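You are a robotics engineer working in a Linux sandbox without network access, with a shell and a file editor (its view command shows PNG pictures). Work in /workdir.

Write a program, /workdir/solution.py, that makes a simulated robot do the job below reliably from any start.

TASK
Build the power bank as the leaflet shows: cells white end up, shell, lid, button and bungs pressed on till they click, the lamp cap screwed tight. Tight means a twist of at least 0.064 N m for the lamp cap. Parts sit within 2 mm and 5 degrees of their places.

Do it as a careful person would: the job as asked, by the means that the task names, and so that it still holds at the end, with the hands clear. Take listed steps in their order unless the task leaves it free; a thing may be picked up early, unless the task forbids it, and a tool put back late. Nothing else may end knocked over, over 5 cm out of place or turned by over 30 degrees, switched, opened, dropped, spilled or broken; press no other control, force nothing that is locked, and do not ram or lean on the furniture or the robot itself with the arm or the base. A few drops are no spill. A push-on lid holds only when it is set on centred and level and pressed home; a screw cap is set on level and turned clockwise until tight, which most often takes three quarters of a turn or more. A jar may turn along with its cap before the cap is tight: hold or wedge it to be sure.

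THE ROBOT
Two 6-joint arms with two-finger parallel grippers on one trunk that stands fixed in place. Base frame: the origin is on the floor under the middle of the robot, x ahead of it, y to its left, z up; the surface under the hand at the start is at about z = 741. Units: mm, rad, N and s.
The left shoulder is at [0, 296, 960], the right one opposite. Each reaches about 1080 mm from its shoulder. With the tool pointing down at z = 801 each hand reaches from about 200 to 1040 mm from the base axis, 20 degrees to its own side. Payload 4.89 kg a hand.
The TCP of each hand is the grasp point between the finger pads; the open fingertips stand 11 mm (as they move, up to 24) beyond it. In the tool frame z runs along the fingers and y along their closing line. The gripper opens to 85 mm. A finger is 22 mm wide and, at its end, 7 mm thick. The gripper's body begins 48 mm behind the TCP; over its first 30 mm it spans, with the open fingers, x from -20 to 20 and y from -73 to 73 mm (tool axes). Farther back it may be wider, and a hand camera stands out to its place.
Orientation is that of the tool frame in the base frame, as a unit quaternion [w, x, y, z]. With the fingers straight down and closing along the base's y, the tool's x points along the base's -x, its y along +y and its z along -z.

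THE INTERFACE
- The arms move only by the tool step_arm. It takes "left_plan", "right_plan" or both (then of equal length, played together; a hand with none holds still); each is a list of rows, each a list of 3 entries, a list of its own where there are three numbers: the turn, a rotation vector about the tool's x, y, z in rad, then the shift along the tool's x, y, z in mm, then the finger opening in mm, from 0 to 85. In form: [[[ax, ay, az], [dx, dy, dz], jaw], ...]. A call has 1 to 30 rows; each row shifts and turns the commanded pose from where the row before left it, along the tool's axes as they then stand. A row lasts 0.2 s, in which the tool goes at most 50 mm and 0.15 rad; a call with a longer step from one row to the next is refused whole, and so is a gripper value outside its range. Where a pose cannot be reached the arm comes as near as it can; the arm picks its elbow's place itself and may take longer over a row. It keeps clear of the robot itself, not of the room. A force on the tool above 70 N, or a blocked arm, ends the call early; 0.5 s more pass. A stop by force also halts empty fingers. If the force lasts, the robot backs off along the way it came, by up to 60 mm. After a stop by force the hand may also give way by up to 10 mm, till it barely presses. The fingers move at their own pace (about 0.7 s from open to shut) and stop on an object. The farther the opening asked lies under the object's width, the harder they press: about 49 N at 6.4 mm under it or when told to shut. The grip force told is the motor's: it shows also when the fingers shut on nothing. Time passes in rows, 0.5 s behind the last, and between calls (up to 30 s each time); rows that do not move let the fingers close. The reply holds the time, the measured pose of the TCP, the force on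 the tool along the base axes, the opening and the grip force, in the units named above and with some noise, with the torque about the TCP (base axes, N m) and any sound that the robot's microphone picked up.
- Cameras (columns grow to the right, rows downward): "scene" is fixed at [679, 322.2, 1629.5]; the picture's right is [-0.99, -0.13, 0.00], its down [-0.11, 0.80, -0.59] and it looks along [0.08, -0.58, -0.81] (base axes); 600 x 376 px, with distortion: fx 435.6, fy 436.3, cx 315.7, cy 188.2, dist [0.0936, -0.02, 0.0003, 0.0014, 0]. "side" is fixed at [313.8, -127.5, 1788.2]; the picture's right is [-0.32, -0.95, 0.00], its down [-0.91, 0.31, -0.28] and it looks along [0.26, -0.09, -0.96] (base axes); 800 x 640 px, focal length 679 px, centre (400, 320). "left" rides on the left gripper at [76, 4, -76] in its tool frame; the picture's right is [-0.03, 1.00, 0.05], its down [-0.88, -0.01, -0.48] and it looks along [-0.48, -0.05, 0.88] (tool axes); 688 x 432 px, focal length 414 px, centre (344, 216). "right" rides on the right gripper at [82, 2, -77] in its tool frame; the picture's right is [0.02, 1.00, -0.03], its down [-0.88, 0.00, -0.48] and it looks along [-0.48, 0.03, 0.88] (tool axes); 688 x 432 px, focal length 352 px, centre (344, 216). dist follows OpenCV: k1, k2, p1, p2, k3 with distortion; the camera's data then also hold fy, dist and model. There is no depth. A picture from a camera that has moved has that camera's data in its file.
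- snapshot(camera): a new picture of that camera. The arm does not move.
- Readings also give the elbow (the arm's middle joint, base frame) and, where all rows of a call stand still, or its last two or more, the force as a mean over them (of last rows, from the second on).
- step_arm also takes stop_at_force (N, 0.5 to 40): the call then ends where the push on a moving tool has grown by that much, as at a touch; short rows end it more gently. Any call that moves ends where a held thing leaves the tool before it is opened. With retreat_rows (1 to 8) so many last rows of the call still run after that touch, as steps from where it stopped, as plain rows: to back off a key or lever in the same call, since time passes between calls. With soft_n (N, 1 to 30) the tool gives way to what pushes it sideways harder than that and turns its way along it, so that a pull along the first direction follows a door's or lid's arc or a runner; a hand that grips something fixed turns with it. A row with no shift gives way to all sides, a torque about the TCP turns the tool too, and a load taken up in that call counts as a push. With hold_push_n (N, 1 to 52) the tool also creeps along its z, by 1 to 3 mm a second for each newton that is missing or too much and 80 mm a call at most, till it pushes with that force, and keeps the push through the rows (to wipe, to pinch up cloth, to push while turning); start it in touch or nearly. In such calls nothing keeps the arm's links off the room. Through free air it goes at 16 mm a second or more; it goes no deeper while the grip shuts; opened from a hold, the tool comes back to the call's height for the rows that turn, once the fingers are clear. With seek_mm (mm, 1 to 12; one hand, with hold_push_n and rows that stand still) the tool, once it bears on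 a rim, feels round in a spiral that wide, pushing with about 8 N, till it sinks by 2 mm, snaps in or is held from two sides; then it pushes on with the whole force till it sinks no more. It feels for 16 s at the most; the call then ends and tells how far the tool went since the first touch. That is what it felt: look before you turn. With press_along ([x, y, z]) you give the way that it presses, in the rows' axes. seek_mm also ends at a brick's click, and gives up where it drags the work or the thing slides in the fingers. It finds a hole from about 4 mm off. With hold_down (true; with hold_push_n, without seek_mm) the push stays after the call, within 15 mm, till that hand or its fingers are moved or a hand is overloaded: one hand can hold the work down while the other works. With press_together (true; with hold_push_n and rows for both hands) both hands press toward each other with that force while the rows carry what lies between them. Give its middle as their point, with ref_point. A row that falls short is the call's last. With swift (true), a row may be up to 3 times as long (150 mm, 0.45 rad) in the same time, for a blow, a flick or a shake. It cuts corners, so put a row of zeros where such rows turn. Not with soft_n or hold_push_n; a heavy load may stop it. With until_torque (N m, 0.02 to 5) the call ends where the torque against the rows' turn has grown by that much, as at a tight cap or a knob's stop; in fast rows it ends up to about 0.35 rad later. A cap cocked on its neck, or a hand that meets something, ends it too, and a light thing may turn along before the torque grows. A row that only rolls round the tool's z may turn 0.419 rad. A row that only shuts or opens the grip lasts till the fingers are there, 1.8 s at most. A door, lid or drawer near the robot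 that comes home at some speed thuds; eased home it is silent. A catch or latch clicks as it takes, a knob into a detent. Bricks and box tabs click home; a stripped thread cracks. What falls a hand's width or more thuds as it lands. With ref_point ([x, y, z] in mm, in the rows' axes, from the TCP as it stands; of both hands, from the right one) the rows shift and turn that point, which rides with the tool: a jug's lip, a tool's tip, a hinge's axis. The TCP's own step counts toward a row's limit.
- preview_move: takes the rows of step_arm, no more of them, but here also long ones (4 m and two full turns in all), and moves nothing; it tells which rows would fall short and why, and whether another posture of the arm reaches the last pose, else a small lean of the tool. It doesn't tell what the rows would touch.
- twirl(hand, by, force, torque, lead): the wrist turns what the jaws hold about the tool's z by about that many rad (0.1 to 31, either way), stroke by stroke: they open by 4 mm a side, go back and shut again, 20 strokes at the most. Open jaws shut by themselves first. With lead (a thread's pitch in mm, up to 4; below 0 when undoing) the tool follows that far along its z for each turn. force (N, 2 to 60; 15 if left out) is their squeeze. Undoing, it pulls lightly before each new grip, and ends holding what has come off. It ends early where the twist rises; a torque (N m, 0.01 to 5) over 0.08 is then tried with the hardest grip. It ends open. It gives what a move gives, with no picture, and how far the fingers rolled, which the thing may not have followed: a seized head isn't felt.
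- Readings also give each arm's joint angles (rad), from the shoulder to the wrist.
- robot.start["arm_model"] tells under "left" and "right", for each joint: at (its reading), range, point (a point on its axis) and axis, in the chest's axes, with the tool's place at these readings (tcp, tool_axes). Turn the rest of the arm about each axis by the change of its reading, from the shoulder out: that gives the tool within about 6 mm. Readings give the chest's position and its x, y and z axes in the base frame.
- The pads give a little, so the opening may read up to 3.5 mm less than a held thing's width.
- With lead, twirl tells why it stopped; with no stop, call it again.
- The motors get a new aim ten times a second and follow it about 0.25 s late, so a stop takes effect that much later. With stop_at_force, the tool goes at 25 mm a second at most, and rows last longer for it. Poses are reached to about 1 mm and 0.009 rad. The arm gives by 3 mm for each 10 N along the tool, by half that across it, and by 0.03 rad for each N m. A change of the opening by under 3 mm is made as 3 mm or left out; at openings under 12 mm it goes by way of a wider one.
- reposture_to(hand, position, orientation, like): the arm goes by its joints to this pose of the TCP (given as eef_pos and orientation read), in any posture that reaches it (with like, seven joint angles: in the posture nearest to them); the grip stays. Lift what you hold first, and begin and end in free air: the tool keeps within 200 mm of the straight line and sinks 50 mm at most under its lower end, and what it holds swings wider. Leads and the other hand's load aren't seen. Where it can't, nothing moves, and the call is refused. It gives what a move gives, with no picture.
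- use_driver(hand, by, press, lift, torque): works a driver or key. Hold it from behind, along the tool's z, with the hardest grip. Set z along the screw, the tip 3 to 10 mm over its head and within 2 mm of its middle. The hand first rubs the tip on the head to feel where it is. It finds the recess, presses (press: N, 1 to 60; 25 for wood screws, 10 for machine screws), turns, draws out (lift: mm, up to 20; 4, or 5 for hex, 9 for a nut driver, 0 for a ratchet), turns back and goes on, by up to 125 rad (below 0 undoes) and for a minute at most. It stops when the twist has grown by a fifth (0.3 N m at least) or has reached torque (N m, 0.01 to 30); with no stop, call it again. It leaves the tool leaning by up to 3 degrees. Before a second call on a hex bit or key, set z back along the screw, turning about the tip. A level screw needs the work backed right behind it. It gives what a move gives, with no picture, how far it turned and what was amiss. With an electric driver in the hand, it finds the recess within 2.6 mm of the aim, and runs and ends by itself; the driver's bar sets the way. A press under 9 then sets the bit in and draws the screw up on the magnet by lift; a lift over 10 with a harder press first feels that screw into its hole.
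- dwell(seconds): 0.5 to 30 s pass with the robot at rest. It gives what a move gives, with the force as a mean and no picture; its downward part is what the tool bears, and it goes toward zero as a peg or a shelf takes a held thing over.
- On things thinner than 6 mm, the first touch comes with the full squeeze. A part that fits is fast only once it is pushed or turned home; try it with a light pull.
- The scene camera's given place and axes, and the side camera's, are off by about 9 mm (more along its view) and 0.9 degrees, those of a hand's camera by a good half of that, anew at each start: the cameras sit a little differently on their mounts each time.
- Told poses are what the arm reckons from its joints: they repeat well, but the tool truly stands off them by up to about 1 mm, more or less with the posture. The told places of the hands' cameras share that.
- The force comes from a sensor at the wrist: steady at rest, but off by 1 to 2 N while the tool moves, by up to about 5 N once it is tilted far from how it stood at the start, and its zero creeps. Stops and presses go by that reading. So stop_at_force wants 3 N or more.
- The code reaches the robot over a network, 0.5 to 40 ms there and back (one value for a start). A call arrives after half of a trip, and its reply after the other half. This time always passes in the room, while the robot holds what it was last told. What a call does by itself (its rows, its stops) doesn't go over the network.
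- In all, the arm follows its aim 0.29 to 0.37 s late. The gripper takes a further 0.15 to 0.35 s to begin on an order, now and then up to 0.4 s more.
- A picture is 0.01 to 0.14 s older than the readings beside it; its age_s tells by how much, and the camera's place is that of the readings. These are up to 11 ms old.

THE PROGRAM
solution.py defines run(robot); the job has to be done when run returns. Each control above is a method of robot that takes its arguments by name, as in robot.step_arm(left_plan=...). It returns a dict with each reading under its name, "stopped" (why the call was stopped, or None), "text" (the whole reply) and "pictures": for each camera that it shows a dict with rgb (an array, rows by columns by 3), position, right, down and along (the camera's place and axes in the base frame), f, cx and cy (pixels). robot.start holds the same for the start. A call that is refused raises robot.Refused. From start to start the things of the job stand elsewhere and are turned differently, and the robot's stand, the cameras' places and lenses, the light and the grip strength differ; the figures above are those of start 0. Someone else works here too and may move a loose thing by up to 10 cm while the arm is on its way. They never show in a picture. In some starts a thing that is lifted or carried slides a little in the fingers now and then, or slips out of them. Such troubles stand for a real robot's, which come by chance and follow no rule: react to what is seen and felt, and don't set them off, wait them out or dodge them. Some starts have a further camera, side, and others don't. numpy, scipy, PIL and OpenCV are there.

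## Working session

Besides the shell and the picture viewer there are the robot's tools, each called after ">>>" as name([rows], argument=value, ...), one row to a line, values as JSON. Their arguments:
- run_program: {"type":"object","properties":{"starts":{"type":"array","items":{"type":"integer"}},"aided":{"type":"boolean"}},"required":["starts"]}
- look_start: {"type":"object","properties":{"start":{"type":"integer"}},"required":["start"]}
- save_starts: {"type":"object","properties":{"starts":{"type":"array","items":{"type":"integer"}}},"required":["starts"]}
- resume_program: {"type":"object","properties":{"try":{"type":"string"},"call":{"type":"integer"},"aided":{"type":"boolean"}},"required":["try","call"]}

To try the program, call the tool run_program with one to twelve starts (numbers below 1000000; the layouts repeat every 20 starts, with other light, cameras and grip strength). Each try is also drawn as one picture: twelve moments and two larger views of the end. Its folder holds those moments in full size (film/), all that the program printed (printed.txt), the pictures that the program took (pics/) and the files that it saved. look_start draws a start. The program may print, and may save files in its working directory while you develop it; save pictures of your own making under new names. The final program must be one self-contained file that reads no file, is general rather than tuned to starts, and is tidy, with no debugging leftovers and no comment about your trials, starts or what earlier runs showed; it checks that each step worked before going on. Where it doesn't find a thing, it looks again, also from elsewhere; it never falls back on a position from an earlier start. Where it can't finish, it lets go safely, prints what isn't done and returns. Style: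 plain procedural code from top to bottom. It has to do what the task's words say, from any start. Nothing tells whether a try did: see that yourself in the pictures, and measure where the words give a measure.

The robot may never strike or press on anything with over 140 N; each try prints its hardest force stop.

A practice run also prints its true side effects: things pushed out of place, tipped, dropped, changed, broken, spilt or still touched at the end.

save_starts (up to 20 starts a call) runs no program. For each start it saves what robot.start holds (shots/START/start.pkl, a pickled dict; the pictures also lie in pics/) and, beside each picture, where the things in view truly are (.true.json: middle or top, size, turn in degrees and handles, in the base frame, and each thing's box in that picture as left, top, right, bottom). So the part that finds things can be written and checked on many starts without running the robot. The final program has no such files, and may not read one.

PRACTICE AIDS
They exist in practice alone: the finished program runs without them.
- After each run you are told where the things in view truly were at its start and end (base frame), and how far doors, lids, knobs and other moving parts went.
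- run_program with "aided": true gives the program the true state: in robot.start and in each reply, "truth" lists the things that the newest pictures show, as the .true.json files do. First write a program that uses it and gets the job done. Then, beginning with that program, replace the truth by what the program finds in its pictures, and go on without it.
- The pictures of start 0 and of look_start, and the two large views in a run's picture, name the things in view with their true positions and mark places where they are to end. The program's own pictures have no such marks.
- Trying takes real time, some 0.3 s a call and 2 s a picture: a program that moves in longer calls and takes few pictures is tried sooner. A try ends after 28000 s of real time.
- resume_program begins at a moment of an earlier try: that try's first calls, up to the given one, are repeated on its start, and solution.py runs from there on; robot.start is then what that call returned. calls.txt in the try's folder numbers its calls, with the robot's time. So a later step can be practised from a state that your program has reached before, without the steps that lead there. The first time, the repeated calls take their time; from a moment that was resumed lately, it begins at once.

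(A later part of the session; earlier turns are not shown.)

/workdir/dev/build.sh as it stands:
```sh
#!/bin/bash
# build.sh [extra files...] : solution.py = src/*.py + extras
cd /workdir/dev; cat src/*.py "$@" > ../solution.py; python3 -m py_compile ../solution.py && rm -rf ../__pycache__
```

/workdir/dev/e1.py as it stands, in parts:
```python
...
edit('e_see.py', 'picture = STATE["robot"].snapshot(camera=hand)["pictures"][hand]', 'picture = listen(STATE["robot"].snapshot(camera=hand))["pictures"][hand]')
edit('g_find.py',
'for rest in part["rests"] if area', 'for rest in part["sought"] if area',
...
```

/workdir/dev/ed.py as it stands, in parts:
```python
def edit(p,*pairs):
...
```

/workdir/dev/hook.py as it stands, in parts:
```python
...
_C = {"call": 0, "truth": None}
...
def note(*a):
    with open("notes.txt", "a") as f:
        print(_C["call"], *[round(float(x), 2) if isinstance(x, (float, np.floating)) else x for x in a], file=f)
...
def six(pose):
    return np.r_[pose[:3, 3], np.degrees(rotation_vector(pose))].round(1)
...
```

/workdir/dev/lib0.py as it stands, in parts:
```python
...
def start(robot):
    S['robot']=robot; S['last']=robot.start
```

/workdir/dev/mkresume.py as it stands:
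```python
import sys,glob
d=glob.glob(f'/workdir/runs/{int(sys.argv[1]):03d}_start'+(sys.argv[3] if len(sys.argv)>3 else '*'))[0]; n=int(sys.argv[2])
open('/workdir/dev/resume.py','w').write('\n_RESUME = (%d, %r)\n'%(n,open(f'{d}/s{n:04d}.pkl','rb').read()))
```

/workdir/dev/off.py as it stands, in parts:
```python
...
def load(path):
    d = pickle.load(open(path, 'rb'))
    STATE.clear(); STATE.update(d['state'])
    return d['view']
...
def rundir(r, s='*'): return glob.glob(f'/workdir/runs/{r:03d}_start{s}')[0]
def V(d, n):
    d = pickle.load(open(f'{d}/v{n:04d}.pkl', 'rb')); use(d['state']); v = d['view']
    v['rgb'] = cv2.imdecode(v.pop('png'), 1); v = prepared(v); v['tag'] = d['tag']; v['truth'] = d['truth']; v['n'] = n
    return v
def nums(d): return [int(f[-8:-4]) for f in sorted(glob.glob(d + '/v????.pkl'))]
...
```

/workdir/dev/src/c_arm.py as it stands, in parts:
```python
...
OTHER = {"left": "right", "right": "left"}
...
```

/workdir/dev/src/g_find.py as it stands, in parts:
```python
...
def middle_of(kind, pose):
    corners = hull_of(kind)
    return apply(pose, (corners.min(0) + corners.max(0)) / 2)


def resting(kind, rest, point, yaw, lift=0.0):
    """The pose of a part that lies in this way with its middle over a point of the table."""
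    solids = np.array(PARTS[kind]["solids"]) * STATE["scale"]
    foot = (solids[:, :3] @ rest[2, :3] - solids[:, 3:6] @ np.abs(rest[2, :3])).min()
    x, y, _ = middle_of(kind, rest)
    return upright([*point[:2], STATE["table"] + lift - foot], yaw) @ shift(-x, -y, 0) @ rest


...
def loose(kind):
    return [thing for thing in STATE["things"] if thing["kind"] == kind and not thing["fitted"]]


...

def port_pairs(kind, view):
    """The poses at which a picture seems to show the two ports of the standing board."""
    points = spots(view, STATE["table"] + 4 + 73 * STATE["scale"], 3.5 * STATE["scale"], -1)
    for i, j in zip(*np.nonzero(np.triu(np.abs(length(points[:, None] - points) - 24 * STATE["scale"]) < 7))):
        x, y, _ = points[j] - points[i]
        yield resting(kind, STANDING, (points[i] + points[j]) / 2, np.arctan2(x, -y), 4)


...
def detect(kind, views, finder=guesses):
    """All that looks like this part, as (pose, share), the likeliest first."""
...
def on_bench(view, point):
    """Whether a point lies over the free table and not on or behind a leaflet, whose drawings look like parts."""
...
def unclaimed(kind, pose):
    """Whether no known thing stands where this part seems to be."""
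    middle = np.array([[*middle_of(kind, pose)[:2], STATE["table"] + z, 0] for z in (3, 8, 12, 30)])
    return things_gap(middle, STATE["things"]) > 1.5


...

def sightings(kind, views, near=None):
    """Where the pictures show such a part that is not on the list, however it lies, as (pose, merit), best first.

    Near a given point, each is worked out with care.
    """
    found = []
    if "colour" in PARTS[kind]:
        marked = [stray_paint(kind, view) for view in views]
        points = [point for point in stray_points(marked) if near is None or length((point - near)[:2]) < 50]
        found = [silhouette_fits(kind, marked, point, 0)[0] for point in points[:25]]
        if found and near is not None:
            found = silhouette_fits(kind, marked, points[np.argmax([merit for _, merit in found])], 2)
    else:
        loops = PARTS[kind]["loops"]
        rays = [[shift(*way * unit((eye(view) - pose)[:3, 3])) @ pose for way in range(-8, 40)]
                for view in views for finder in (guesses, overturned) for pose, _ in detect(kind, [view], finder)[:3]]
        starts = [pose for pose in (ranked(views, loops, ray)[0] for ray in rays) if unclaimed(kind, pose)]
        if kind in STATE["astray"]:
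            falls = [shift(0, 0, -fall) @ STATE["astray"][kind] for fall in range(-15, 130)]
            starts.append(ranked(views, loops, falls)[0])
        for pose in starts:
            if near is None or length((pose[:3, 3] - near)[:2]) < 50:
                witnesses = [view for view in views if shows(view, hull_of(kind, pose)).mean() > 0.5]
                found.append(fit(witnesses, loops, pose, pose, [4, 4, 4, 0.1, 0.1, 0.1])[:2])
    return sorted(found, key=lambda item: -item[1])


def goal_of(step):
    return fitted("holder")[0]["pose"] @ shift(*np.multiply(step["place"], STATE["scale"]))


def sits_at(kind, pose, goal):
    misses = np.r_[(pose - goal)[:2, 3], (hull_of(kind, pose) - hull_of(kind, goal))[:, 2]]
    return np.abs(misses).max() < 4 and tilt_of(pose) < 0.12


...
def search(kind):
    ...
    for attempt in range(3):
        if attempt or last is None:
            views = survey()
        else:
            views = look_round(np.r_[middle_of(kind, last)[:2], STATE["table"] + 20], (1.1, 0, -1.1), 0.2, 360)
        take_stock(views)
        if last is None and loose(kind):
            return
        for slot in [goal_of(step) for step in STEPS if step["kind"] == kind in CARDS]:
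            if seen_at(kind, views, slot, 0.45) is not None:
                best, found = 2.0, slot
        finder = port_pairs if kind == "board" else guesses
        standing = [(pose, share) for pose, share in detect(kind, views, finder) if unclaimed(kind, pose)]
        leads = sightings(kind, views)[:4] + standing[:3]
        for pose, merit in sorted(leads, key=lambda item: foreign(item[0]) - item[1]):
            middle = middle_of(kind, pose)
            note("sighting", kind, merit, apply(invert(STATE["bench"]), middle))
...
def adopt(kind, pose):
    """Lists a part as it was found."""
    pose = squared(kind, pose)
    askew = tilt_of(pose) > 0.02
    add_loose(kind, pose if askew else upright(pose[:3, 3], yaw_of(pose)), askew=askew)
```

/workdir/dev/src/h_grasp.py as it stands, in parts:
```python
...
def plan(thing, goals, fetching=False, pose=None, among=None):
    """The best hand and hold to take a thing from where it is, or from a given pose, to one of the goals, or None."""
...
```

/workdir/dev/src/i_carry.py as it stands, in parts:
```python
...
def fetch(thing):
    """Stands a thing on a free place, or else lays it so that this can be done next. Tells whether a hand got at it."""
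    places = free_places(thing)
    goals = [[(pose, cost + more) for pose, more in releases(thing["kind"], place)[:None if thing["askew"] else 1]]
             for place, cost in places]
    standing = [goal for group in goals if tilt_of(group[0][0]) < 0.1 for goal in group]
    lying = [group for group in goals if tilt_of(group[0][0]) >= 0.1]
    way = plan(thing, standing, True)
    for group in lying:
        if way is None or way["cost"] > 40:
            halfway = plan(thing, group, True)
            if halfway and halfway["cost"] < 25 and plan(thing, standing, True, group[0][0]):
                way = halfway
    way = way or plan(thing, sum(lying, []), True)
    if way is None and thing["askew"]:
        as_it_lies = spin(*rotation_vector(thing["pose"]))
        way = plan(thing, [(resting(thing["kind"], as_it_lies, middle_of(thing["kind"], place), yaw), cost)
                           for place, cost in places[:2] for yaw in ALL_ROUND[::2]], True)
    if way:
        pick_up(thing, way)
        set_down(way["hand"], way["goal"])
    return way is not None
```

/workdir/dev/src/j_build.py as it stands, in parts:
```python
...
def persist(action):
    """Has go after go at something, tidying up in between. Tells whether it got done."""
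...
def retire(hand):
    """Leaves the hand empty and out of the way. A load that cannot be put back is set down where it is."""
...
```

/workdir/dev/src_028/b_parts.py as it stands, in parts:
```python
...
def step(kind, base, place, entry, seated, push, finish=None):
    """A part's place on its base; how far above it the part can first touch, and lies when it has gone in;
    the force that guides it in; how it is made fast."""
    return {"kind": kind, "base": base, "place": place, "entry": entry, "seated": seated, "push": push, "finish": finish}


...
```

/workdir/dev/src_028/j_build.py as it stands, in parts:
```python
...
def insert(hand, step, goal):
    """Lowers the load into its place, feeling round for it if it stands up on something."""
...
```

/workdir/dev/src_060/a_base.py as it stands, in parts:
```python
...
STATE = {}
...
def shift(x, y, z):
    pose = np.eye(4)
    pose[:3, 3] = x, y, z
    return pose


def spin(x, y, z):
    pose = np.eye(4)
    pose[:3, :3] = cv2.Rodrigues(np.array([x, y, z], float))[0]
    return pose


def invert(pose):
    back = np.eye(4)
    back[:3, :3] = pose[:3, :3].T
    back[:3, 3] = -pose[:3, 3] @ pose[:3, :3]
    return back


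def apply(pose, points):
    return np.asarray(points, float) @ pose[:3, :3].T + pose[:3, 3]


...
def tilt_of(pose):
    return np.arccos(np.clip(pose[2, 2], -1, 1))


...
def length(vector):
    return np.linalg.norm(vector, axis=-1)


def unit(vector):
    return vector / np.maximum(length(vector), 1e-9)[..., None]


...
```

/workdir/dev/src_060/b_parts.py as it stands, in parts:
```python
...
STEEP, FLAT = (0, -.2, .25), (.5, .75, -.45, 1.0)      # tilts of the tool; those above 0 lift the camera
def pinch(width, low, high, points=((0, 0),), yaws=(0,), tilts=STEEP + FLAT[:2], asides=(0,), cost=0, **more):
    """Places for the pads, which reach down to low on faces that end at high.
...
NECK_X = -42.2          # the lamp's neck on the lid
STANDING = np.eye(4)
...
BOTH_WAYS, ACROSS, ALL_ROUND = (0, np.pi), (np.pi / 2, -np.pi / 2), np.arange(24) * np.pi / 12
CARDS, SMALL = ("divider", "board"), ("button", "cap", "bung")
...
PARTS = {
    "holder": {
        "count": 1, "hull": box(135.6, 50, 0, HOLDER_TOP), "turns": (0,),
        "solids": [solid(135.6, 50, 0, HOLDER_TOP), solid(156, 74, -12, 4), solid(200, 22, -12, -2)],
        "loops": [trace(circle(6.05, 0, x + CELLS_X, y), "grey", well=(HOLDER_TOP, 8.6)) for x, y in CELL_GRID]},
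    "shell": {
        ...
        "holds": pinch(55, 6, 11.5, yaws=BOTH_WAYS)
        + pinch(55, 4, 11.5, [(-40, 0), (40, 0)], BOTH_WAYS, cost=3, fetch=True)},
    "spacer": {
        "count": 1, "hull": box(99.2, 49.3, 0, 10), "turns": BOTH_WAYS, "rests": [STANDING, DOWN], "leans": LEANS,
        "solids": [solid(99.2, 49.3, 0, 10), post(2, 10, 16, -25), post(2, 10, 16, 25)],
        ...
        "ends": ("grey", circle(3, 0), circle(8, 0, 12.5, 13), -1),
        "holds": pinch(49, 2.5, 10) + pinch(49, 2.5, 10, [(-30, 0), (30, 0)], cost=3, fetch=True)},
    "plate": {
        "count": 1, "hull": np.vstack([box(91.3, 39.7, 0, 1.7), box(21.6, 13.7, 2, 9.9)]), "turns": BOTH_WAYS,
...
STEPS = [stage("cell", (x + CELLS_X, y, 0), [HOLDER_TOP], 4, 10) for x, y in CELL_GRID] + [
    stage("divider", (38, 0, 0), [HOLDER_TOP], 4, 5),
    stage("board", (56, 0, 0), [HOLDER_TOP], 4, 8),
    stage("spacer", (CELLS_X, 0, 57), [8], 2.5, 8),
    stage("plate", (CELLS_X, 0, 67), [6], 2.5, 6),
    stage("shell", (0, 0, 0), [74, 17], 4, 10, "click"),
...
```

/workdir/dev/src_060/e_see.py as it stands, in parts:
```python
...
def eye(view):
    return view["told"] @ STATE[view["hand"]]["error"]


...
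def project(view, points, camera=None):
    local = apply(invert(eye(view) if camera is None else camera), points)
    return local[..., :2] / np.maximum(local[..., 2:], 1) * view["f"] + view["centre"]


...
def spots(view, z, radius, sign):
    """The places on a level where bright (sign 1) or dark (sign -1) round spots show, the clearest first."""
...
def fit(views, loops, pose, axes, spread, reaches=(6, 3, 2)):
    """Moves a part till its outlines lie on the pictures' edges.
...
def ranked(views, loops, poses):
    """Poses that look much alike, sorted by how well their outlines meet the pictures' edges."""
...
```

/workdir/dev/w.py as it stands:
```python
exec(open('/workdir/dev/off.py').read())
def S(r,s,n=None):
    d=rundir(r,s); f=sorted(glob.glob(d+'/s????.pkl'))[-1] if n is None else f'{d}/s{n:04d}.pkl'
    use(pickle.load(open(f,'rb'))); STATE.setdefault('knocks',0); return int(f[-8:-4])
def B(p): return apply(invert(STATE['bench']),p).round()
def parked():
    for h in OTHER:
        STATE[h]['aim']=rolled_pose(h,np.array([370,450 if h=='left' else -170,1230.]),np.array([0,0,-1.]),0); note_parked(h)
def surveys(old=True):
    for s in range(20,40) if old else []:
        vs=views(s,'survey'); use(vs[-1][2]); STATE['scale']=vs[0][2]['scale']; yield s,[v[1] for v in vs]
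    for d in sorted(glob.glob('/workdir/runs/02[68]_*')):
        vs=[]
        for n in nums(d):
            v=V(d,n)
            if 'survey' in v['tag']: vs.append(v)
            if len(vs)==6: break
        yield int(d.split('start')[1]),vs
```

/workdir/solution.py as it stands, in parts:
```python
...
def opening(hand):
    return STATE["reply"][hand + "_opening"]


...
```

View /workdir/dev/v.png

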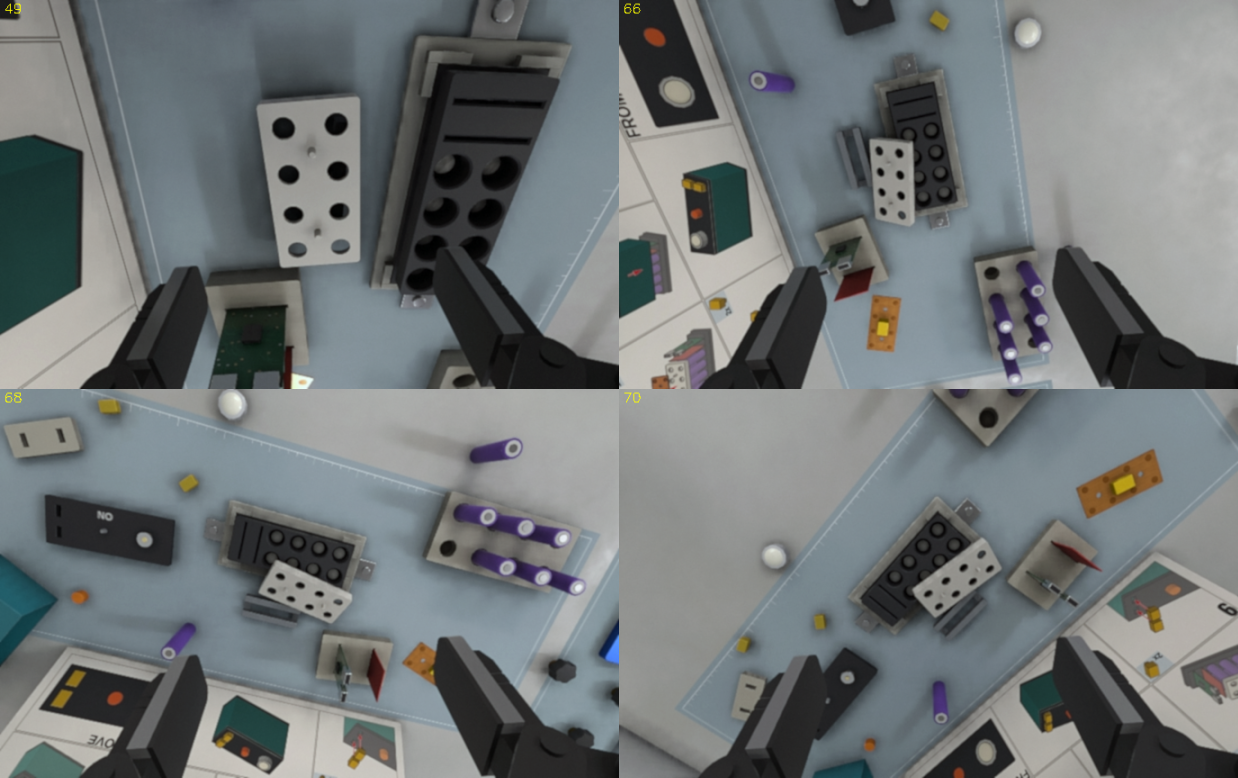

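```bash
cd /workdir/dev; cat > /tmp/e.py <<'E'
import sys; sys.path.insert(0,'/workdir/dev')
from ed import edit
edit('g_find.py','''def sits_at(kind''','''def slots_of(kind):
    return [goal_of(step) for step in STEPS if step["kind"] == kind and kind in CARDS]


def sits_at(kind''',
'''for slot in [goal_of(step) for step in STEPS if step["kind"] == kind in CARDS]:''','for slot in slots_of(kind):',
'''def port_pairs(kind''','''def slanted_spacers(view):
    """The poses at which a picture seems to show the spacer's two rows of holes or of pockets, at any slant."""
    scale = STATE["scale"]
    model = np.array([[x, y, 0] for y in (-13, 13) for x in (-37.5, 37.5)]) * scale
    for radius, z, facing in ((5, 10, 1), (9, 0, -1)):
        points = spots(view, STATE["table"] + 20 * scale, radius * scale, -1)[:60]
        rows = [points[[i, j]] for i, j in zip(*np.nonzero(np.abs(length(points[:, None] - points) / scale - 73) < 22))
                if length(np.linspace(points[i], points[j], 4)[:, None] - points).min(1).max() < 3.5]
        for near, far in [(near, far) for near in rows for far in rows]:
            steps = (far - near) / scale
            apart = facing * np.cross(unit(near[1] - near[0]), steps[0])[2]
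            if apart > 11 and length(steps[0]) < 36 and length(steps[1] - steps[0]) < 7:
                flat = (project(view, np.r_[near, far]) - view["centre"]) / view["f"]
                for turn, place in zip(*cv2.solvePnPGeneric(model, flat, np.eye(3), None, flags=cv2.SOLVEPNP_IPPE)[1:3]):
                    yield eye(view) @ shift(*place.ravel()) @ spin(*turn.ravel()) @ shift(0, 0, -z * scale)


def port_pairs(kind''')
edit('i_carry.py','''    way = plan(thing, standing, True)
''','''    way, onward = plan(thing, standing, True), standing + [(slot, 0) for slot in slots_of(thing["kind"])]
''','plan(thing, standing, True, group[0][0])','plan(thing, onward, bool(standing), group[0][0])')
E
python3 /tmp/e.py; cat > g16.py <<'E'
exec(open('/workdir/dev/w.py').read())
d=rundir(63,236); vs=[V(d,n) for n in (66,68,70)]
print([t for t in vs[0]['truth'] if 'spacer' in t['name']])
loops=PARTS['spacer']['loops']
for v in vs:
    t=time.time(); ps=list(slanted_spacers(v)); print(v['n'],len(ps),time.time()-t)
    for pose in ps:
        ray=[shift(*way * unit((eye(v) - pose)[:3, 3])) @ pose for way in range(-24, 24)]
        p=ranked(vs,loops,ray)[0]
        q,share=fit(vs, loops, p, p, [4, 4, 4, 0.1, 0.1, 0.1])[:2]
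        print('  ',pose[:3,3],round(np.degrees(tilt_of(pose))),'->',middle_of('spacer',q),round(np.degrees(tilt_of(q))),round(share,2))
E
python3 g16.py | head -40
cat > g15.py <<'E'
exec(open('/workdir/dev/w.py').read())
d=rundir(63,230)
for n in (518,553,586):
    v=V(d,n); parked()
    look_at=lambda *a,**k: v; take_turn=lambda h: None
    t=loose('board')[0]
    def pick_up(thing,way):
        nxt=plan(thing,[(goal_of(STEPS[9]),0)],False,way['goal'])
        print(way['hand'],way['cost'],way['hold']['tilt'],B(way['goal'][:3,3]),way['goal'][:3,2],nxt and (nxt['cost'],nxt['hand'],nxt['hold']['tilt']))
    set_down=lambda *a: None
    t0=time.time(); fetch(t); print(time.time()-t0)
E
python3 g15.py
```

```text
[{'name': 'cell spacer', 'centre': [804.0, -29.0, 759.0], 'size': [99.0, 49.0, 16.0], 'yaw': 87.0, 'tilt': 26, 'foot_top_z': [736.0, 781.0]}]
66 8 0.12235546112060547
   [773.43 -46.31 814.35] 64 -> [777.08 -46.59 814.67] 64 0.29
   [788.53 -50.16 817.07] 59 -> [783.68 -53.94 839.5 ] 63 0.22
   [801.1  -29.37 750.9 ] 26 -> [803.2  -29.47 756.34] 29 0.88
   [811.08 -26.81 753.67] 50 -> [808.18 -27.77 758.73] 46 0.39
   [801.1  -29.37 750.9 ] 26 -> [803.2  -29.47 756.34] 29 0.88
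   [811.08 -26.81 753.67] 50 -> [808.18 -27.77 758.73] 46 0.39
   [773.43 -46.31 814.35] 64 -> [777.08 -46.59 814.67] 64 0.29
   [788.53 -50.16 817.07] 59 -> [783.68 -53.94 839.5 ] 63 0.22
68 4 0.10539460182189941
   [800.   -30.07 754.45] 28 -> [803.23 -29.45 756.24] 29 0.88
   [812.74 -28.44 759.15] 66 -> [810.04 -28.01 756.67] 58 0.46
   [800.   -30.07 754.45] 28 -> [803.23 -29.45 756.24] 29 0.88
   [812.74 -28.44 759.15] 66 -> [810.03 -28.01 756.65] 58 0.45
70 10 0.11887121200561523
   [801.85 -29.87 749.95] 27 -> [803.2  -29.48 756.31] 29 0.87
   [814.37 -29.98 754.52] 61 -> [814.3  -30.17 742.06] 58 0.44
   [801.85 -29.87 749.95] 27 -> [803.2  -29.48 756.31] 29 0.87
   [814.37 -29.98 754.52] 61 -> [814.3  -30.17 742.06] 58 0.44
   [780.09 -30.83 858.6 ] 131 -> [771.43 -28.03 871.13] 132 0.12
   [779.45 -25.92 859.39] 93 -> [778.27 -23.18 875.69] 95 0.18
   [761.63 -26.77 860.36] 127 -> [761.69 -32.12 852.08] 128 0.12
   [760.67 -31.66 862.22] 117 -> [762.75 -28.56 856.54] 121 0.15
   [780.09 -30.83 858.6 ] 131 -> [771.43 -28.03 871.13] 132 0.12
   [779.45 -25.92 859.39] 93 -> [778.27 -23.18 875.69] 95 0.18
  free 48 [0.03 0.07 0.12 0.15]
right 2.088524189622833 0 [ -69. -242.    4.] [0.9  0.43 0.  ] (np.float64(10.665339296153682), 'right', 1.0)
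5.047714948654175
  free 48 [0.34 0.41 0.44 0.46]
right 2.2378706248055407 0 [ -26. -203.    4.] [ 0.43 -0.9   0.  ] (np.float64(10.826502966331615), 'right', 1.0)
6.614436388015747
  free 48 [0.06 0.13 0.16 0.2 ]
right 2.149914896459926 0 [ -71. -238.    4.] [0.9  0.43 0.  ] (np.float64(10.665325389438673), 'right', 1.0)
3.3274292945861816
```

```bash
cd /workdir/dev; cat > /tmp/e.py <<'E'
import sys; sys.path.insert(0,'/workdir/dev')
from ed import edit
edit('g_find.py',('''        rays = [[shift(*way''','''        if kind in STATE["astray"]:
            falls'''),'''        starts = [ranged(views, loops, view, pose)
                  for view in views for finder in (guesses, overturned) for pose, _ in detect(kind, [view], finder)[:3]]
        starts = [pose for pose in starts if unclaimed(kind, pose)]
        if kind == "spacer":
            starts += [ranged(views, loops, view, pose) for view in views for pose in slanted_spacers(view)
                       if on_bench(view, pose[:3, 3])]
''','''def sightings(kind''','''def ranged(views, loops, view, pose):
    """The pose moved along one picture's line of sight to where all of them bear it out best."""
    return ranked(views, loops, [shift(*way * unit((eye(view) - pose)[:3, 3])) @ pose for way in range(-12, 40)])[0]


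def sightings(kind''','''for near in rows for far in rows]:''','''for near in rows if near[0, 0] < near[1, 0] for far in rows]:''',
'''                for turn, place in zip(*cv2.solvePnPGeneric(model, flat, np.eye(3), None, flags=cv2.SOLVEPNP_IPPE)[1:3]):
''','''                _, turns, places, _ = cv2.solvePnPGeneric(model, flat, np.eye(3), None, flags=cv2.SOLVEPNP_IPPE)
                for turn, place in zip(turns, places):
''')
edit('b_parts.py','''pinch(49, 2.5, 10, [(-30, 0), (30, 0)], cost=3, fetch=True)},''','''pinch(49, 2.5, 10, [(-30, 0), (30, 0)], cost=3, fetch=True)
        + pinch(54, 11.5, 16, yaws=ACROSS[:1], cost=8, squeeze=4, fetch=True)},''',
'''BOTH_WAYS, cost=3, fetch=True)},
    "spacer"''','''BOTH_WAYS, cost=3, fetch=True)
        + pinch(16.9, 12.8, 17, [(NECK_X, 0)], ACROSS, cost=10, fetch=True)},
    "spacer"''')
E
python3 /tmp/e.py; cat > g16.py <<'E'
exec(open('/workdir/dev/w.py').read())
d=rundir(63,236); N=nums(d)
for last,c in ((70,3),(82,6),(529,6)):
    i=N.index(last); vs=[V(d,n) for n in N[i-c+1:i+1]]
    t=time.time(); f=sightings('spacer',vs); print(last,len(f),round(time.time()-t,1),[(middle_of('spacer',p),round(np.degrees(tilt_of(p))),round(m,2)) for p,m in f[:2]])
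    parked(); adopt('spacer',f[0][0]); th=loose('spacer')[0]
    w=plan(th,[(resting('spacer',STANDING,apply(STATE['bench'],[-80,-200,0]),y),0) for y in ALL_ROUND[::4]],True)
    print(w and (w['cost'],w['hand'],w['hold']['width'],w['hold']['tilt']))
E
python3 g16.py; ls ../runs/063_start236/s00*.pkl
```

```text
70 9 2.1 [(array([803.2 , -29.47, 756.34]), 29, np.float64(0.88)), (array([803.23, -29.45, 756.24]), 29, np.float64(0.88))]
(np.float64(10.951176775170065), 'right', 49, 0.5)
82 15 4.1 [(array([803.21, -29.21, 757.33]), 27, np.float64(0.95)), (array([803.21, -29.2 , 757.34]), 27, np.float64(0.94))]
(np.float64(10.29235354512368), 'right', 49, -0.45)
529 14 3.6 [(array([809.57, -32.49, 754.68]), 32, np.float64(0.96)), (array([809.56, -32.51, 754.72]), 32, np.float64(0.96))]
(np.float64(12.963430911028551), 'right', 54, 0.5)
../runs/063_start236/s0041.pkl
../runs/063_start236/s0064.pkl
```

```bash
cd /workdir/dev; ls ../runs/063_start236/s0[45]*.pkl ../runs/063_start230/s0[45]*.pkl | xargs -n1 basename | tr '\n' ' '; python3 mkresume.py 63 64 236; cat >> resume.py <<'E'
def resumed():
    print(persist(make_room)); print([(six(invert(STATE["bench"]) @ t["pose"]), t["askew"]) for t in loose("spacer")])
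    for hand in OTHER: retire(hand)
E
./build.sh hook.py resume.py
```

```text
s0432.pkl s0496.pkl s0501.pkl s0536.pkl s0569.pkl s0407.pkl s0450.pkl s0489.pkl s0515.pkl 
```

>>> resume_program(try="063_start236", call=64, aided=true)

```text
start 236: the program ran to its end; ended at 412 s after 130 calls; force stops 0; side effects: none; picture: runs/064_start236/film.png
truly, at the start (base frame, mm): purple cell middle [585.0, 81.0, 768.0], turned 88.0 degrees; purple cell middle [669.0, 216.0, 772.0], turned -74.0 degrees; purple cell middle [634.0, 170.0, 772.0], turned -2.0 degrees; purple cell middle [675.0, 177.0, 772.0], turned 59.0 degrees; purple cell middle [640.0, 131.0, 772.0], turned 46.0 degrees; purple cell middle [682.0, 138.0, 772.0], turned -15.0 degrees; purple cell middle [647.0, 92.0, 772.0], turned 138.0 degrees; purple cell middle [913.0, -144.0, 768.0], turned -81.0 degrees; fibre divider middle [857.0, 87.0, 771.0], turned -74.0 degrees; charging board middle [868.0, 46.0, 776.0], turned -74.0 degrees; cell spacer middle [848.0, -54.0, 755.0], turned 106.0 degrees; contact plate middle [836.0, 179.0, 741.0], turned -101.0 degrees; case shell middle [989.0, -366.0, 763.0], turned 158.0 degrees; case lid middle [828.0, -261.0, 745.0], turned -78.0 degrees; lamp cap middle [650.0, -180.0, 744.0], turned 119.0 degrees; button cap middle [923.0, -278.0, 741.0], turned 89.0 degrees
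truly, at the end (base frame, mm): purple cell middle [585.0, 81.0, 768.0], turned 88.0 degrees; purple cell middle [669.0, 216.0, 772.0], turned -74.0 degrees; purple cell middle [634.0, 170.0, 772.0], turned -2.0 degrees; purple cell middle [675.0, 177.0, 772.0], turned 59.0 degrees; purple cell middle [640.0, 131.0, 772.0], turned 46.0 degrees; purple cell middle [682.0, 138.0, 772.0], turned -15.0 degrees; purple cell middle [647.0, 92.0, 772.0], turned 138.0 degrees; purple cell middle [913.0, -144.0, 768.0], turned -81.0 degrees; fibre divider middle [857.0, 87.0, 771.0], turned -74.0 degrees; charging board middle [868.0, 46.0, 776.0], turned -74.0 degrees; cell spacer middle [697.0, 17.0, 747.0], turned 47.0 degrees; contact plate middle [836.0, 179.0, 741.0], turned -101.0 degrees; case shell middle [989.0, -366.0, 763.0], turned 158.0 degrees; case lid middle [828.0, -261.0, 745.0], turned -78.0 degrees; lamp cap middle [650.0, -180.0, 744.0], turned 119.0 degrees; button cap middle [923.0, -278.0, 741.0], turned 89.0 degrees
the spacer could not be reached, as the fingers met something
the spacer could not be reached, as the fingers met something
the spacer could not be reached, as the fingers met something
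the spacer slipped out of the fingers
True
[(array([-89.7, -54.6,   2.6,  -3.8,  -8.3, 127.8]), np.True_)]
```

```bash
cd /workdir/dev; d=../runs/064_start236; grep -v -E "ends|sighting|free" $d/notes.txt | cut -c1-150; cat > g17.py <<'E'
exec(open('/workdir/dev/w.py').read())
d=rundir(int(sys.argv[1]),sys.argv[2]); last=None
for n in nums(d):
    for t in pickle.load(open(f'{d}/v{n:04d}.pkl','rb'))['truth'] or []:
        if sys.argv[3] in t['name']:
            now=(t['centre'],t['yaw'],t.get('tilt'))
            if now!=last: print(n,now); last=now
E
python3 g17.py 64 236 spacer; grep -B1 -A0 "stopped" $d/log.txt | cut -c1-150 | head -12
```

```text
78 examined spacer 0.93 0.91 [-28.4  39.9  15.1] 26.02
78 examined spacer 0.43 0.91 [-28.4  39.9  15.1] 26.0
82 spacer right -0.45 3 cost 10.62 share 0.95 [-1.3 -0.2  0.4  0.4  0.1  0. ] z 15.52
94 TROUBLE Trouble('the spacer could not be reached, as the fingers met something') None None
109 examined spacer 0.94 0.91 [-28.8  39.9  14.8] 27.12
109 examined spacer 0.46 0.91 [-28.8  39.9  14.8] 27.15
113 spacer right 0.5 0 cost 14.64 share 0.92 [-0.   0.4  0.9  0.6 -0.1 -0. ] z 15.78
123 TROUBLE Trouble('the spacer could not be reached, as the fingers met something') None None
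139 examined spacer 0.91 0.9 [-29.6  38.7  14.7] 28.45
139 examined spacer 0.45 0.9 [-29.6  38.7  14.7] 28.45
143 spacer right 0.75 0 cost 18.49 share 0.9 [ 0.1 -0.3  0.5 -0.3  0.2 -0.1] z 15.32
149 TROUBLE Trouble('the spacer could not be reached, as the fingers met something') None None
165 examined spacer 0.93 0.88 [-28.3  39.4  12.7] 32.84
165 examined spacer 0.44 0.88 [-28.3  39.4  12.7] 32.83
171 spacer right 0.75 0 cost 23.01 share 0.86 [-0.3  0.1  0.  -1.   0.3  0.2] z 12.63
176 grip 0.04 [-1.1, -1.1, 0.7]
178 TROUBLE Trouble('the spacer slipped out of the fingers') stopped in row 12 (right hand): the held thing left the tool; the commanded pose is now t
193 examined spacer 0.99 0.9 [-89.7 -54.6   2.6] 7.33
193 examined spacer 0.49 0.89 [-89.7 -54.6   2.6] 7.38
66 ([804.0, -29.0, 759.0], 87.0, 26)
97 ([804.0, -29.0, 758.0], 90.0, 28)
127 ([803.0, -28.0, 758.0], 91.0, 29)
153 ([805.0, -29.0, 756.0], 99.0, 33)
181 ([697.0, 17.0, 747.0], 47.0, 7)
91 step_ r  172.5 [821.3, -47.0, 798.4] F [-1.4, 0.3, -1.2] M [0.06, -0.09, -0.04] o 58.4 0.0 
92 step_ r {'stop_at_force': 6} 174.6 [814.9, -36.2, 781.9] F [-1.7, 1.8, 0.2] M [0.05, -0.08, 0.01] o 58.4 0.1 stopped in row 8 (right hand): the for
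--
120 step_ r  232.9 [823.1, -48.6, 797.5] F [-1.1, 0.7, -0.8] M [-0.01, -0.06, 0.01] o 58.4 0.0 
121 step_ r {'stop_at_force': 6} 235.0 [816.1, -38.5, 782.7] F [-1.2, 0.8, -1.2] M [0.02, -0.06, 0.0] o 58.4 0.1 stopped in row 8 (right hand): the fo
--
146 step_ r  295.2 [823.5, -82.2, 798.5] F [-1.9, 0.2, -1.2] M [0.1, -0.13, -0.11] o 61.2 0.1 
147 step_ r {'stop_at_force': 6} 297.5 [815.0, -67.4, 782.9] F [-1.3, 0.9, 0.0] M [0.14, -0.1, -0.06] o 61.2 0.2 stopped in row 8 (right hand): the fo
--
177 step_ r  364.8 [814.7, -27.2, 805.6] F [-0.7, -0.7, 0.3] M [0.09, -0.07, 0.0] o 53.6 23.5 
178 step_ r  367.8 [739.8, -28.2, 842.1] F [0.1, -0.9, -0.5] M [0.12, 0.02, 0.0] o 48.4 0.0 stopped in row 12 (right hand): the held thing left the to
```

```bash
cd /workdir/dev; n=$(ls ../runs/063_start229/s0*.pkl | head -1 | sed 's/.*s0*\([0-9]*\).pkl/\1/'); echo $n; python3 mkresume.py 63 $n 229; cat >> resume.py <<'E'
def resumed():
    for kind, width in (("spacer", 54), ("lid", 16.9)):
        every = PARTS[kind]["holds"]
        for tilt in (0, .75):
            PARTS[kind]["holds"] = [h for h in every if h["width"] == width and h["tilt"] == tilt]
            try:
                print(kind, tilt, fetch(loose(kind)[0]), loose(kind)[0]["pose"][:3, 3])
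            except Trouble as e:
                print(e); break
    for hand in OTHER: retire(hand)
E
./build.sh hook.py resume.py
```

```text
41
```

>>> resume_program(try="063_start229", call=41, aided=true)

```text
start 229: the program ran to its end; ended at 256 s after 108 calls; force stops 0; side effects: none; picture: runs/065_start229/film.png
truly, at the start (base frame, mm): purple cell middle [526.0, 117.0, 779.0], turned -6.0 degrees; purple cell middle [672.0, -8.0, 779.0], turned -26.0 degrees; purple cell middle [521.0, 3.0, 783.0], turned 7.0 degrees; purple cell middle [559.0, 20.0, 783.0], turned 172.0 degrees; purple cell middle [537.0, -33.0, 783.0], turned 117.0 degrees; purple cell middle [575.0, -17.0, 783.0], turned -79.0 degrees; purple cell middle [496.0, -246.0, 779.0], turned 127.0 degrees; purple cell middle [562.0, -148.0, 779.0], turned -15.0 degrees; fibre divider middle [774.0, -43.0, 781.0], turned -71.0 degrees; charging board middle [789.0, -84.0, 787.0], turned -71.0 degrees; cell spacer middle [760.0, -344.0, 765.0], turned 92.0 degrees; contact plate middle [752.0, 61.0, 752.0], turned -114.0 degrees; case shell middle [757.0, -501.0, 786.0], turned -101.0 degrees; case lid middle [558.0, -408.0, 755.0], turned -39.0 degrees; lamp cap middle [845.0, -569.0, 754.0], turned 161.0 degrees; button cap middle [561.0, -255.0, 751.0], turned 115.0 degrees
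truly, at the end (base frame, mm): purple cell middle [526.0, 117.0, 779.0], turned -6.0 degrees; purple cell middle [672.0, -8.0, 779.0], turned -26.0 degrees; purple cell middle [521.0, 3.0, 783.0], turned 7.0 degrees; purple cell middle [559.0, 20.0, 783.0], turned 172.0 degrees; purple cell middle [537.0, -33.0, 783.0], turned 117.0 degrees; purple cell middle [575.0, -17.0, 783.0], turned -79.0 degrees; purple cell middle [496.0, -246.0, 779.0], turned 127.0 degrees; purple cell middle [562.0, -148.0, 779.0], turned -15.0 degrees; fibre divider middle [774.0, -43.0, 781.0], turned -71.0 degrees; charging board middle [789.0, -84.0, 787.0], turned -71.0 degrees; cell spacer middle [365.0, -185.0, 754.0], turned 116.0 degrees; contact plate middle [752.0, 61.0, 752.0], turned -114.0 degrees; case shell middle [757.0, -501.0, 786.0], turned -101.0 degrees; case lid middle [412.0, -123.0, 755.0], turned -48.0 degrees; lamp cap middle [845.0, -569.0, 754.0], turned 161.0 degrees; button cap middle [561.0, -255.0, 751.0], turned 115.0 degrees
spacer 0 True [ 438.8  -142.59  746.76]
spacer 0.75 True [ 365.38 -185.17  746.76]
lid 0 True [ 430.94 -113.91  746.76]
the lid was not gripped as it should be
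```

```bash
cd /workdir/dev; grep -v -E "ends|sighting|free" ../runs/065_start229/notes.txt | cut -c1-130; python3 mkresume.py 63 536 230; echo "_STEPS = 1" >> resume.py; ./build.sh hook.py resume.py
```

```text
49 spacer right 0 0 cost 8.07 share 0.97 [ 0.1 -0.5  0.5  0.   0.  -0. ] z 10.32
56 last look 0.54
57 grip 0.12 [0.4, 0.3, 0.6]
60 in hand 0.49 0.5 [-0. -0.  0.  0.] 
69 down 0 0 0.22 None
77 spacer right 0.75 0 cost 14.46 share 1.0 [ 0.3 -0.1 -0.1  0.   0.  -0.2] z -0.06
83 last look 0.65
84 grip 0.12 [-0.2, -0.4, 1.2]
87 in hand 0.4 0.45 [ 0.  -0.3  0.  -0. ] 
93 down 0 0 0.25 None
101 lid right 0 0 cost 10.75 share 0.9 [0.3 0.3 0.1 0.  0.  0. ] z -0.45
112 last look 0.95
113 grip 1.24 [-0.3, 0.0, 0.2]
116 in hand 0.77 0.83 [-0.  -0.3  0.   0. ] 
125 down 0 0 -0.57 None
133 lid right 0.75 0 cost 17.01 share 0.83 [ 0.1  0.7 -0.1  0.   0.  -0.1] z -0.13
144 last look 1.0
145 grip -16.86 [-0.7, -0.8, 1.1]
```

>>> resume_program(try="063_start230", call=536, aided=true)

```text
start 230: the program ran to its end; ended at 1280 s after 114 calls; force stops 0; side effects: none; picture: runs/066_start230/film.png
truly, at the start (base frame, mm): purple cell middle [549.0, -40.0, 772.0], turned 24.0 degrees; purple cell middle [742.0, 62.0, 777.0], turned 165.0 degrees; purple cell middle [684.0, 49.0, 777.0], turned -58.0 degrees; purple cell middle [721.0, 27.0, 777.0], turned -160.0 degrees; purple cell middle [663.0, 14.0, 777.0], turned 18.0 degrees; purple cell middle [700.0, -8.0, 777.0], turned 76.0 degrees; purple cell middle [642.0, -21.0, 777.0], turned 175.0 degrees; purple cell middle [844.0, -361.0, 772.0], turned 64.0 degrees; fibre divider middle [794.0, -50.0, 775.0], turned -98.0 degrees; charging board middle [788.0, -94.0, 781.0], turned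 -98.0 degrees; cell spacer middle [851.0, -212.0, 758.0], turned 86.0 degrees; contact plate middle [905.0, 94.0, 744.0], turned 163.0 degrees; case shell middle [856.0, -528.0, 767.0], turned 105.0 degrees; case lid middle [724.0, -408.0, 748.0], turned 0.0 degrees; lamp cap middle [713.0, -599.0, 747.0], turned -56.0 degrees; button cap middle [713.0, -532.0, 744.0], turned -135.0 degrees
truly, at the end (base frame, mm): purple cell middle [708.0, -194.0, 785.0], turned 79.0 degrees; purple cell middle [710.0, -169.0, 785.0], turned 160.0 degrees; purple cell middle [732.0, -223.0, 785.0], turned -138.0 degrees; purple cell middle [706.0, -220.0, 785.0], turned -105.0 degrees; purple cell middle [736.0, -171.0, 785.0], turned -17.0 degrees; purple cell middle [730.0, -248.0, 785.0], turned -4.0 degrees; purple cell middle [703.0, -245.0, 785.0], turned -130.0 degrees; purple cell middle [734.0, -197.0, 785.0], turned 14.0 degrees; fibre divider middle [715.0, -267.0, 783.0], turned 85.0 degrees; charging board middle [714.0, -284.0, 789.0], turned 85.0 degrees; cell spacer middle [851.0, -212.0, 758.0], turned 86.0 degrees; contact plate middle [905.0, 94.0, 744.0], turned 163.0 degrees; case shell middle [856.0, -528.0, 767.0], turned 105.0 degrees; case lid middle [724.0, -408.0, 748.0], turned 0.0 degrees; lamp cap middle [713.0, -599.0, 747.0], turned -56.0 degrees; button cap middle [713.0, -532.0, 744.0], turned -135.0 degrees
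the board slipped out of the fingers
left: 8
```

```bash
cd /workdir/dev; python3 - <<'E'
from ed import edit
edit('b_parts.py','[(NECK_X, 0)], ACROSS, cost=10','[(NECK_X, 0)], ACROSS, STEEP, cost=10')
E
d=../runs/063_start231; n=$(grep -m1 "spacer slipped" $d/notes.txt | cut -d' ' -f1); awk -v n=$n '$1>=n && $1<n+130' $d/notes.txt | grep -v -E "sighting|ends|free" | cut -c1-130; for m in $(grep "did not get" $d/notes.txt | cut -d' ' -f1); do awk -v n=$m '$1>=n-2 && $1<=n+1' $d/log.txt | cut -c1-230; done
```

```text
448 TROUBLE Trouble('the spacer slipped out of the fingers') stopped in row 15 (right hand): the held thing left the tool; the com
464 examined spacer 0.4 0.62 [-31.5 -91.7  17.2] 168.83
495 TROUBLE Trouble('the right hand did not get to its place') None None
502 TROUBLE Trouble('the right hand did not get to its place') None None
510 spacer left 0 3 cost 10.52 share 0.47 [-0.4 -0.  -0.1 -0.2  2.6  0.8] z 17.34
523 grip 0.06 [-0.3, 2.1, 14.0]
526 in hand 0.39 0.4 [-0.8 -0.1  0.9  0. ] 
535 down 0 0 0.2 None
555 examined spacer 0.7 0.67 [ -79.2 -199.2   16. ] 179.74
555 examined spacer 0.41 0.67 [ -79.2 -199.2   16. ] 179.75
562 spacer left 1.0 3 cost 26.65 share 0.45 [ 0.4  0.   0.7 -0.4  1.2 -0.1] z 16.01
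573 grip 0.06 [0.9, -1.4, 0.4]
576 in hand 0.56 0.39 [ 0.7 -0.2  1.  -0. ] 
494 step_ r  891.9 [615.1, 80.3, 923.3] F [1.3, -0.9, 1.7] M [0.23, 0.22, -0.02] o 85.3 0.1 right hand out of reach, approached as far as the arm can: row 9 (row 9: the arm would meet the robot's body; short by 16.0 mm and 0.14 ra
495 step_ r  893.2 [615.0, 80.3, 923.2] F [1.4, -0.7, 1.7] M [0.21, 0.22, -0.04] o 85.3 0.0 right hand out of reach, approached as far as the arm can: row 3 (row 3: the arm would meet the robot's body; short by 14.0 mm and 0.105 r
496 step_ r  900.1 [574.3, -59.5, 1073.0] F [-0.6, 0.2, -0.7] M [-0.05, -0.06, 0.0] o 85.3 0.0 
501 step_ r  920.5 [625.0, 72.5, 925.3] F [1.5, -0.7, 2.2] M [0.27, 0.26, -0.06] o 85.3 0.0 right hand out of reach, approached as far as the arm can: row 8 (row 8: the arm would meet the robot's body; short by 16.0 mm and 0.122 r
502 step_ r  921.8 [624.9, 72.7, 925.3] F [1.3, -0.9, 2.2] M [0.28, 0.25, -0.03] o 85.3 0.1 right hand out of reach, approached as far as the arm can: row 3 (row 3: the arm would meet the robot's body; short by 14.0 mm and 0.105 r
503 step_ r  928.9 [575.2, -59.8, 1073.2] F [-0.6, -0.1, -0.6] M [0.0, -0.06, 0.01] o 85.3 0.0 
```

```bash
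cd /workdir/dev; cat t10.py; cat build.sh; cat ../runs/0{44,47,49,58,60,63}_*/notes.txt | grep "slipped out" | sed "s/.*the \([a-z]*\) slipped.*stopped in row \([0-9]*\).*/\1/" | sort | uniq -c | cut -c1-60; grep -l "slipped out" ../runs/0{44,47,49,58,60,63}_*/notes.txt | wc -l; ls -d ../runs/0{44,47,49,58,60,63}_* | wc -l;  cat ../runs/0{44,47,49,58,60,63}_*/notes.txt | grep "slipped out" | sed "s/.*stopped in row \([0-9]*\).*/\1/" | sort -n | tr '\n' ' '
```

```text
def show_truth(tag):
    snap("right")
    print(tag, [(t['name'][:9], t['centre'], t['yaw'], t['tilt']) for t in _C["truth"] if t['name'] in ('cell spacer','contact plate','case shell','charging board')], [int(t['yaw']) for t in _C["truth"] if t['name']=='purple cell'])
def resumed():
    for h in OTHER:
        STATE[h]["aim"] = told(h); resync(h); STATE[h]["jaw"] = opening(h); STATE[h]["load"] = None
    note_parked("left")
    forget(loose("shell")[0])
    goal = goal_of(steps_left()[0]); STATE["sounds"] = []
    show_truth("before")
    STATE["right"]["load"] = {"hold": holds_of("shell", goal)[0]}
    let_go("right")
    show_truth("let go")
    push_on("right", "shell", goal)
    show_truth("pushed")
#!/bin/bash
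# build.sh [extra files...] : solution.py = src/*.py + extras
cd /workdir/dev; cat src/*.py "$@" > ../solution.py; python3 -m py_compile ../solution.py && rm -rf ../__pycache__
      3 board
      1 bung
      2 button
     11 cell
      1 divider
      2 lid
      4 plate
      3 shell
      5 spacer
20
60
4 5 5 5 5 5 5 5 5 6 6 6 6 7 7 8 8 9 9 9 10 10 11 12 12 14 14 14 15 15 16 20 
```

```bash
cd /workdir/dev; cat > t11.py <<'E'

# development only: opens the fingers in mid-carry, to practise the recovery (aided tries alone)
import random as _random
_follow, _command, _DROPPED = follow, command, {}
def command(side, control, **k):
    w = _C.pop("drop", None)
    if w:
        for row in k[side + "_plan"][-2:]: row[2] = w
        STATE[side]["jaw"] = w
    return _command(side, control, **k)
def follow(hand, poses, jaw=None, **options):
    load = STATE[hand]["load"]
    if load and not options and len(poses) > 6 and not load.get("rolled") and "truth" in STATE["robot"].start:
        r = _C.setdefault("random", _random.Random(str(STATE["robot"].start["right_eef_pos"]) + str(STATE["right"]["mount"])))
        load["rolled"], kind = True, load["kind"]
        if r.random() < {"cell": .07, "cap": .8}.get(kind, .5) and kind not in _DROPPED:
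            _DROPPED[kind] = k = r.randint(4, min(len(poses), 26))
            note("DROP", kind, k, len(poses))
            poses = (poses + poses[-1:] * 2)[:k + 2]
            _C["drop"] = float(min(85, opening(hand) + 6))
    return _follow(hand, poses, jaw, **options)
E
python3 final.py; cp ../solution.py sol_066.py; ./build.sh hook.py t11.py
```

```text
unused top: {'run'}
2012 lines
```

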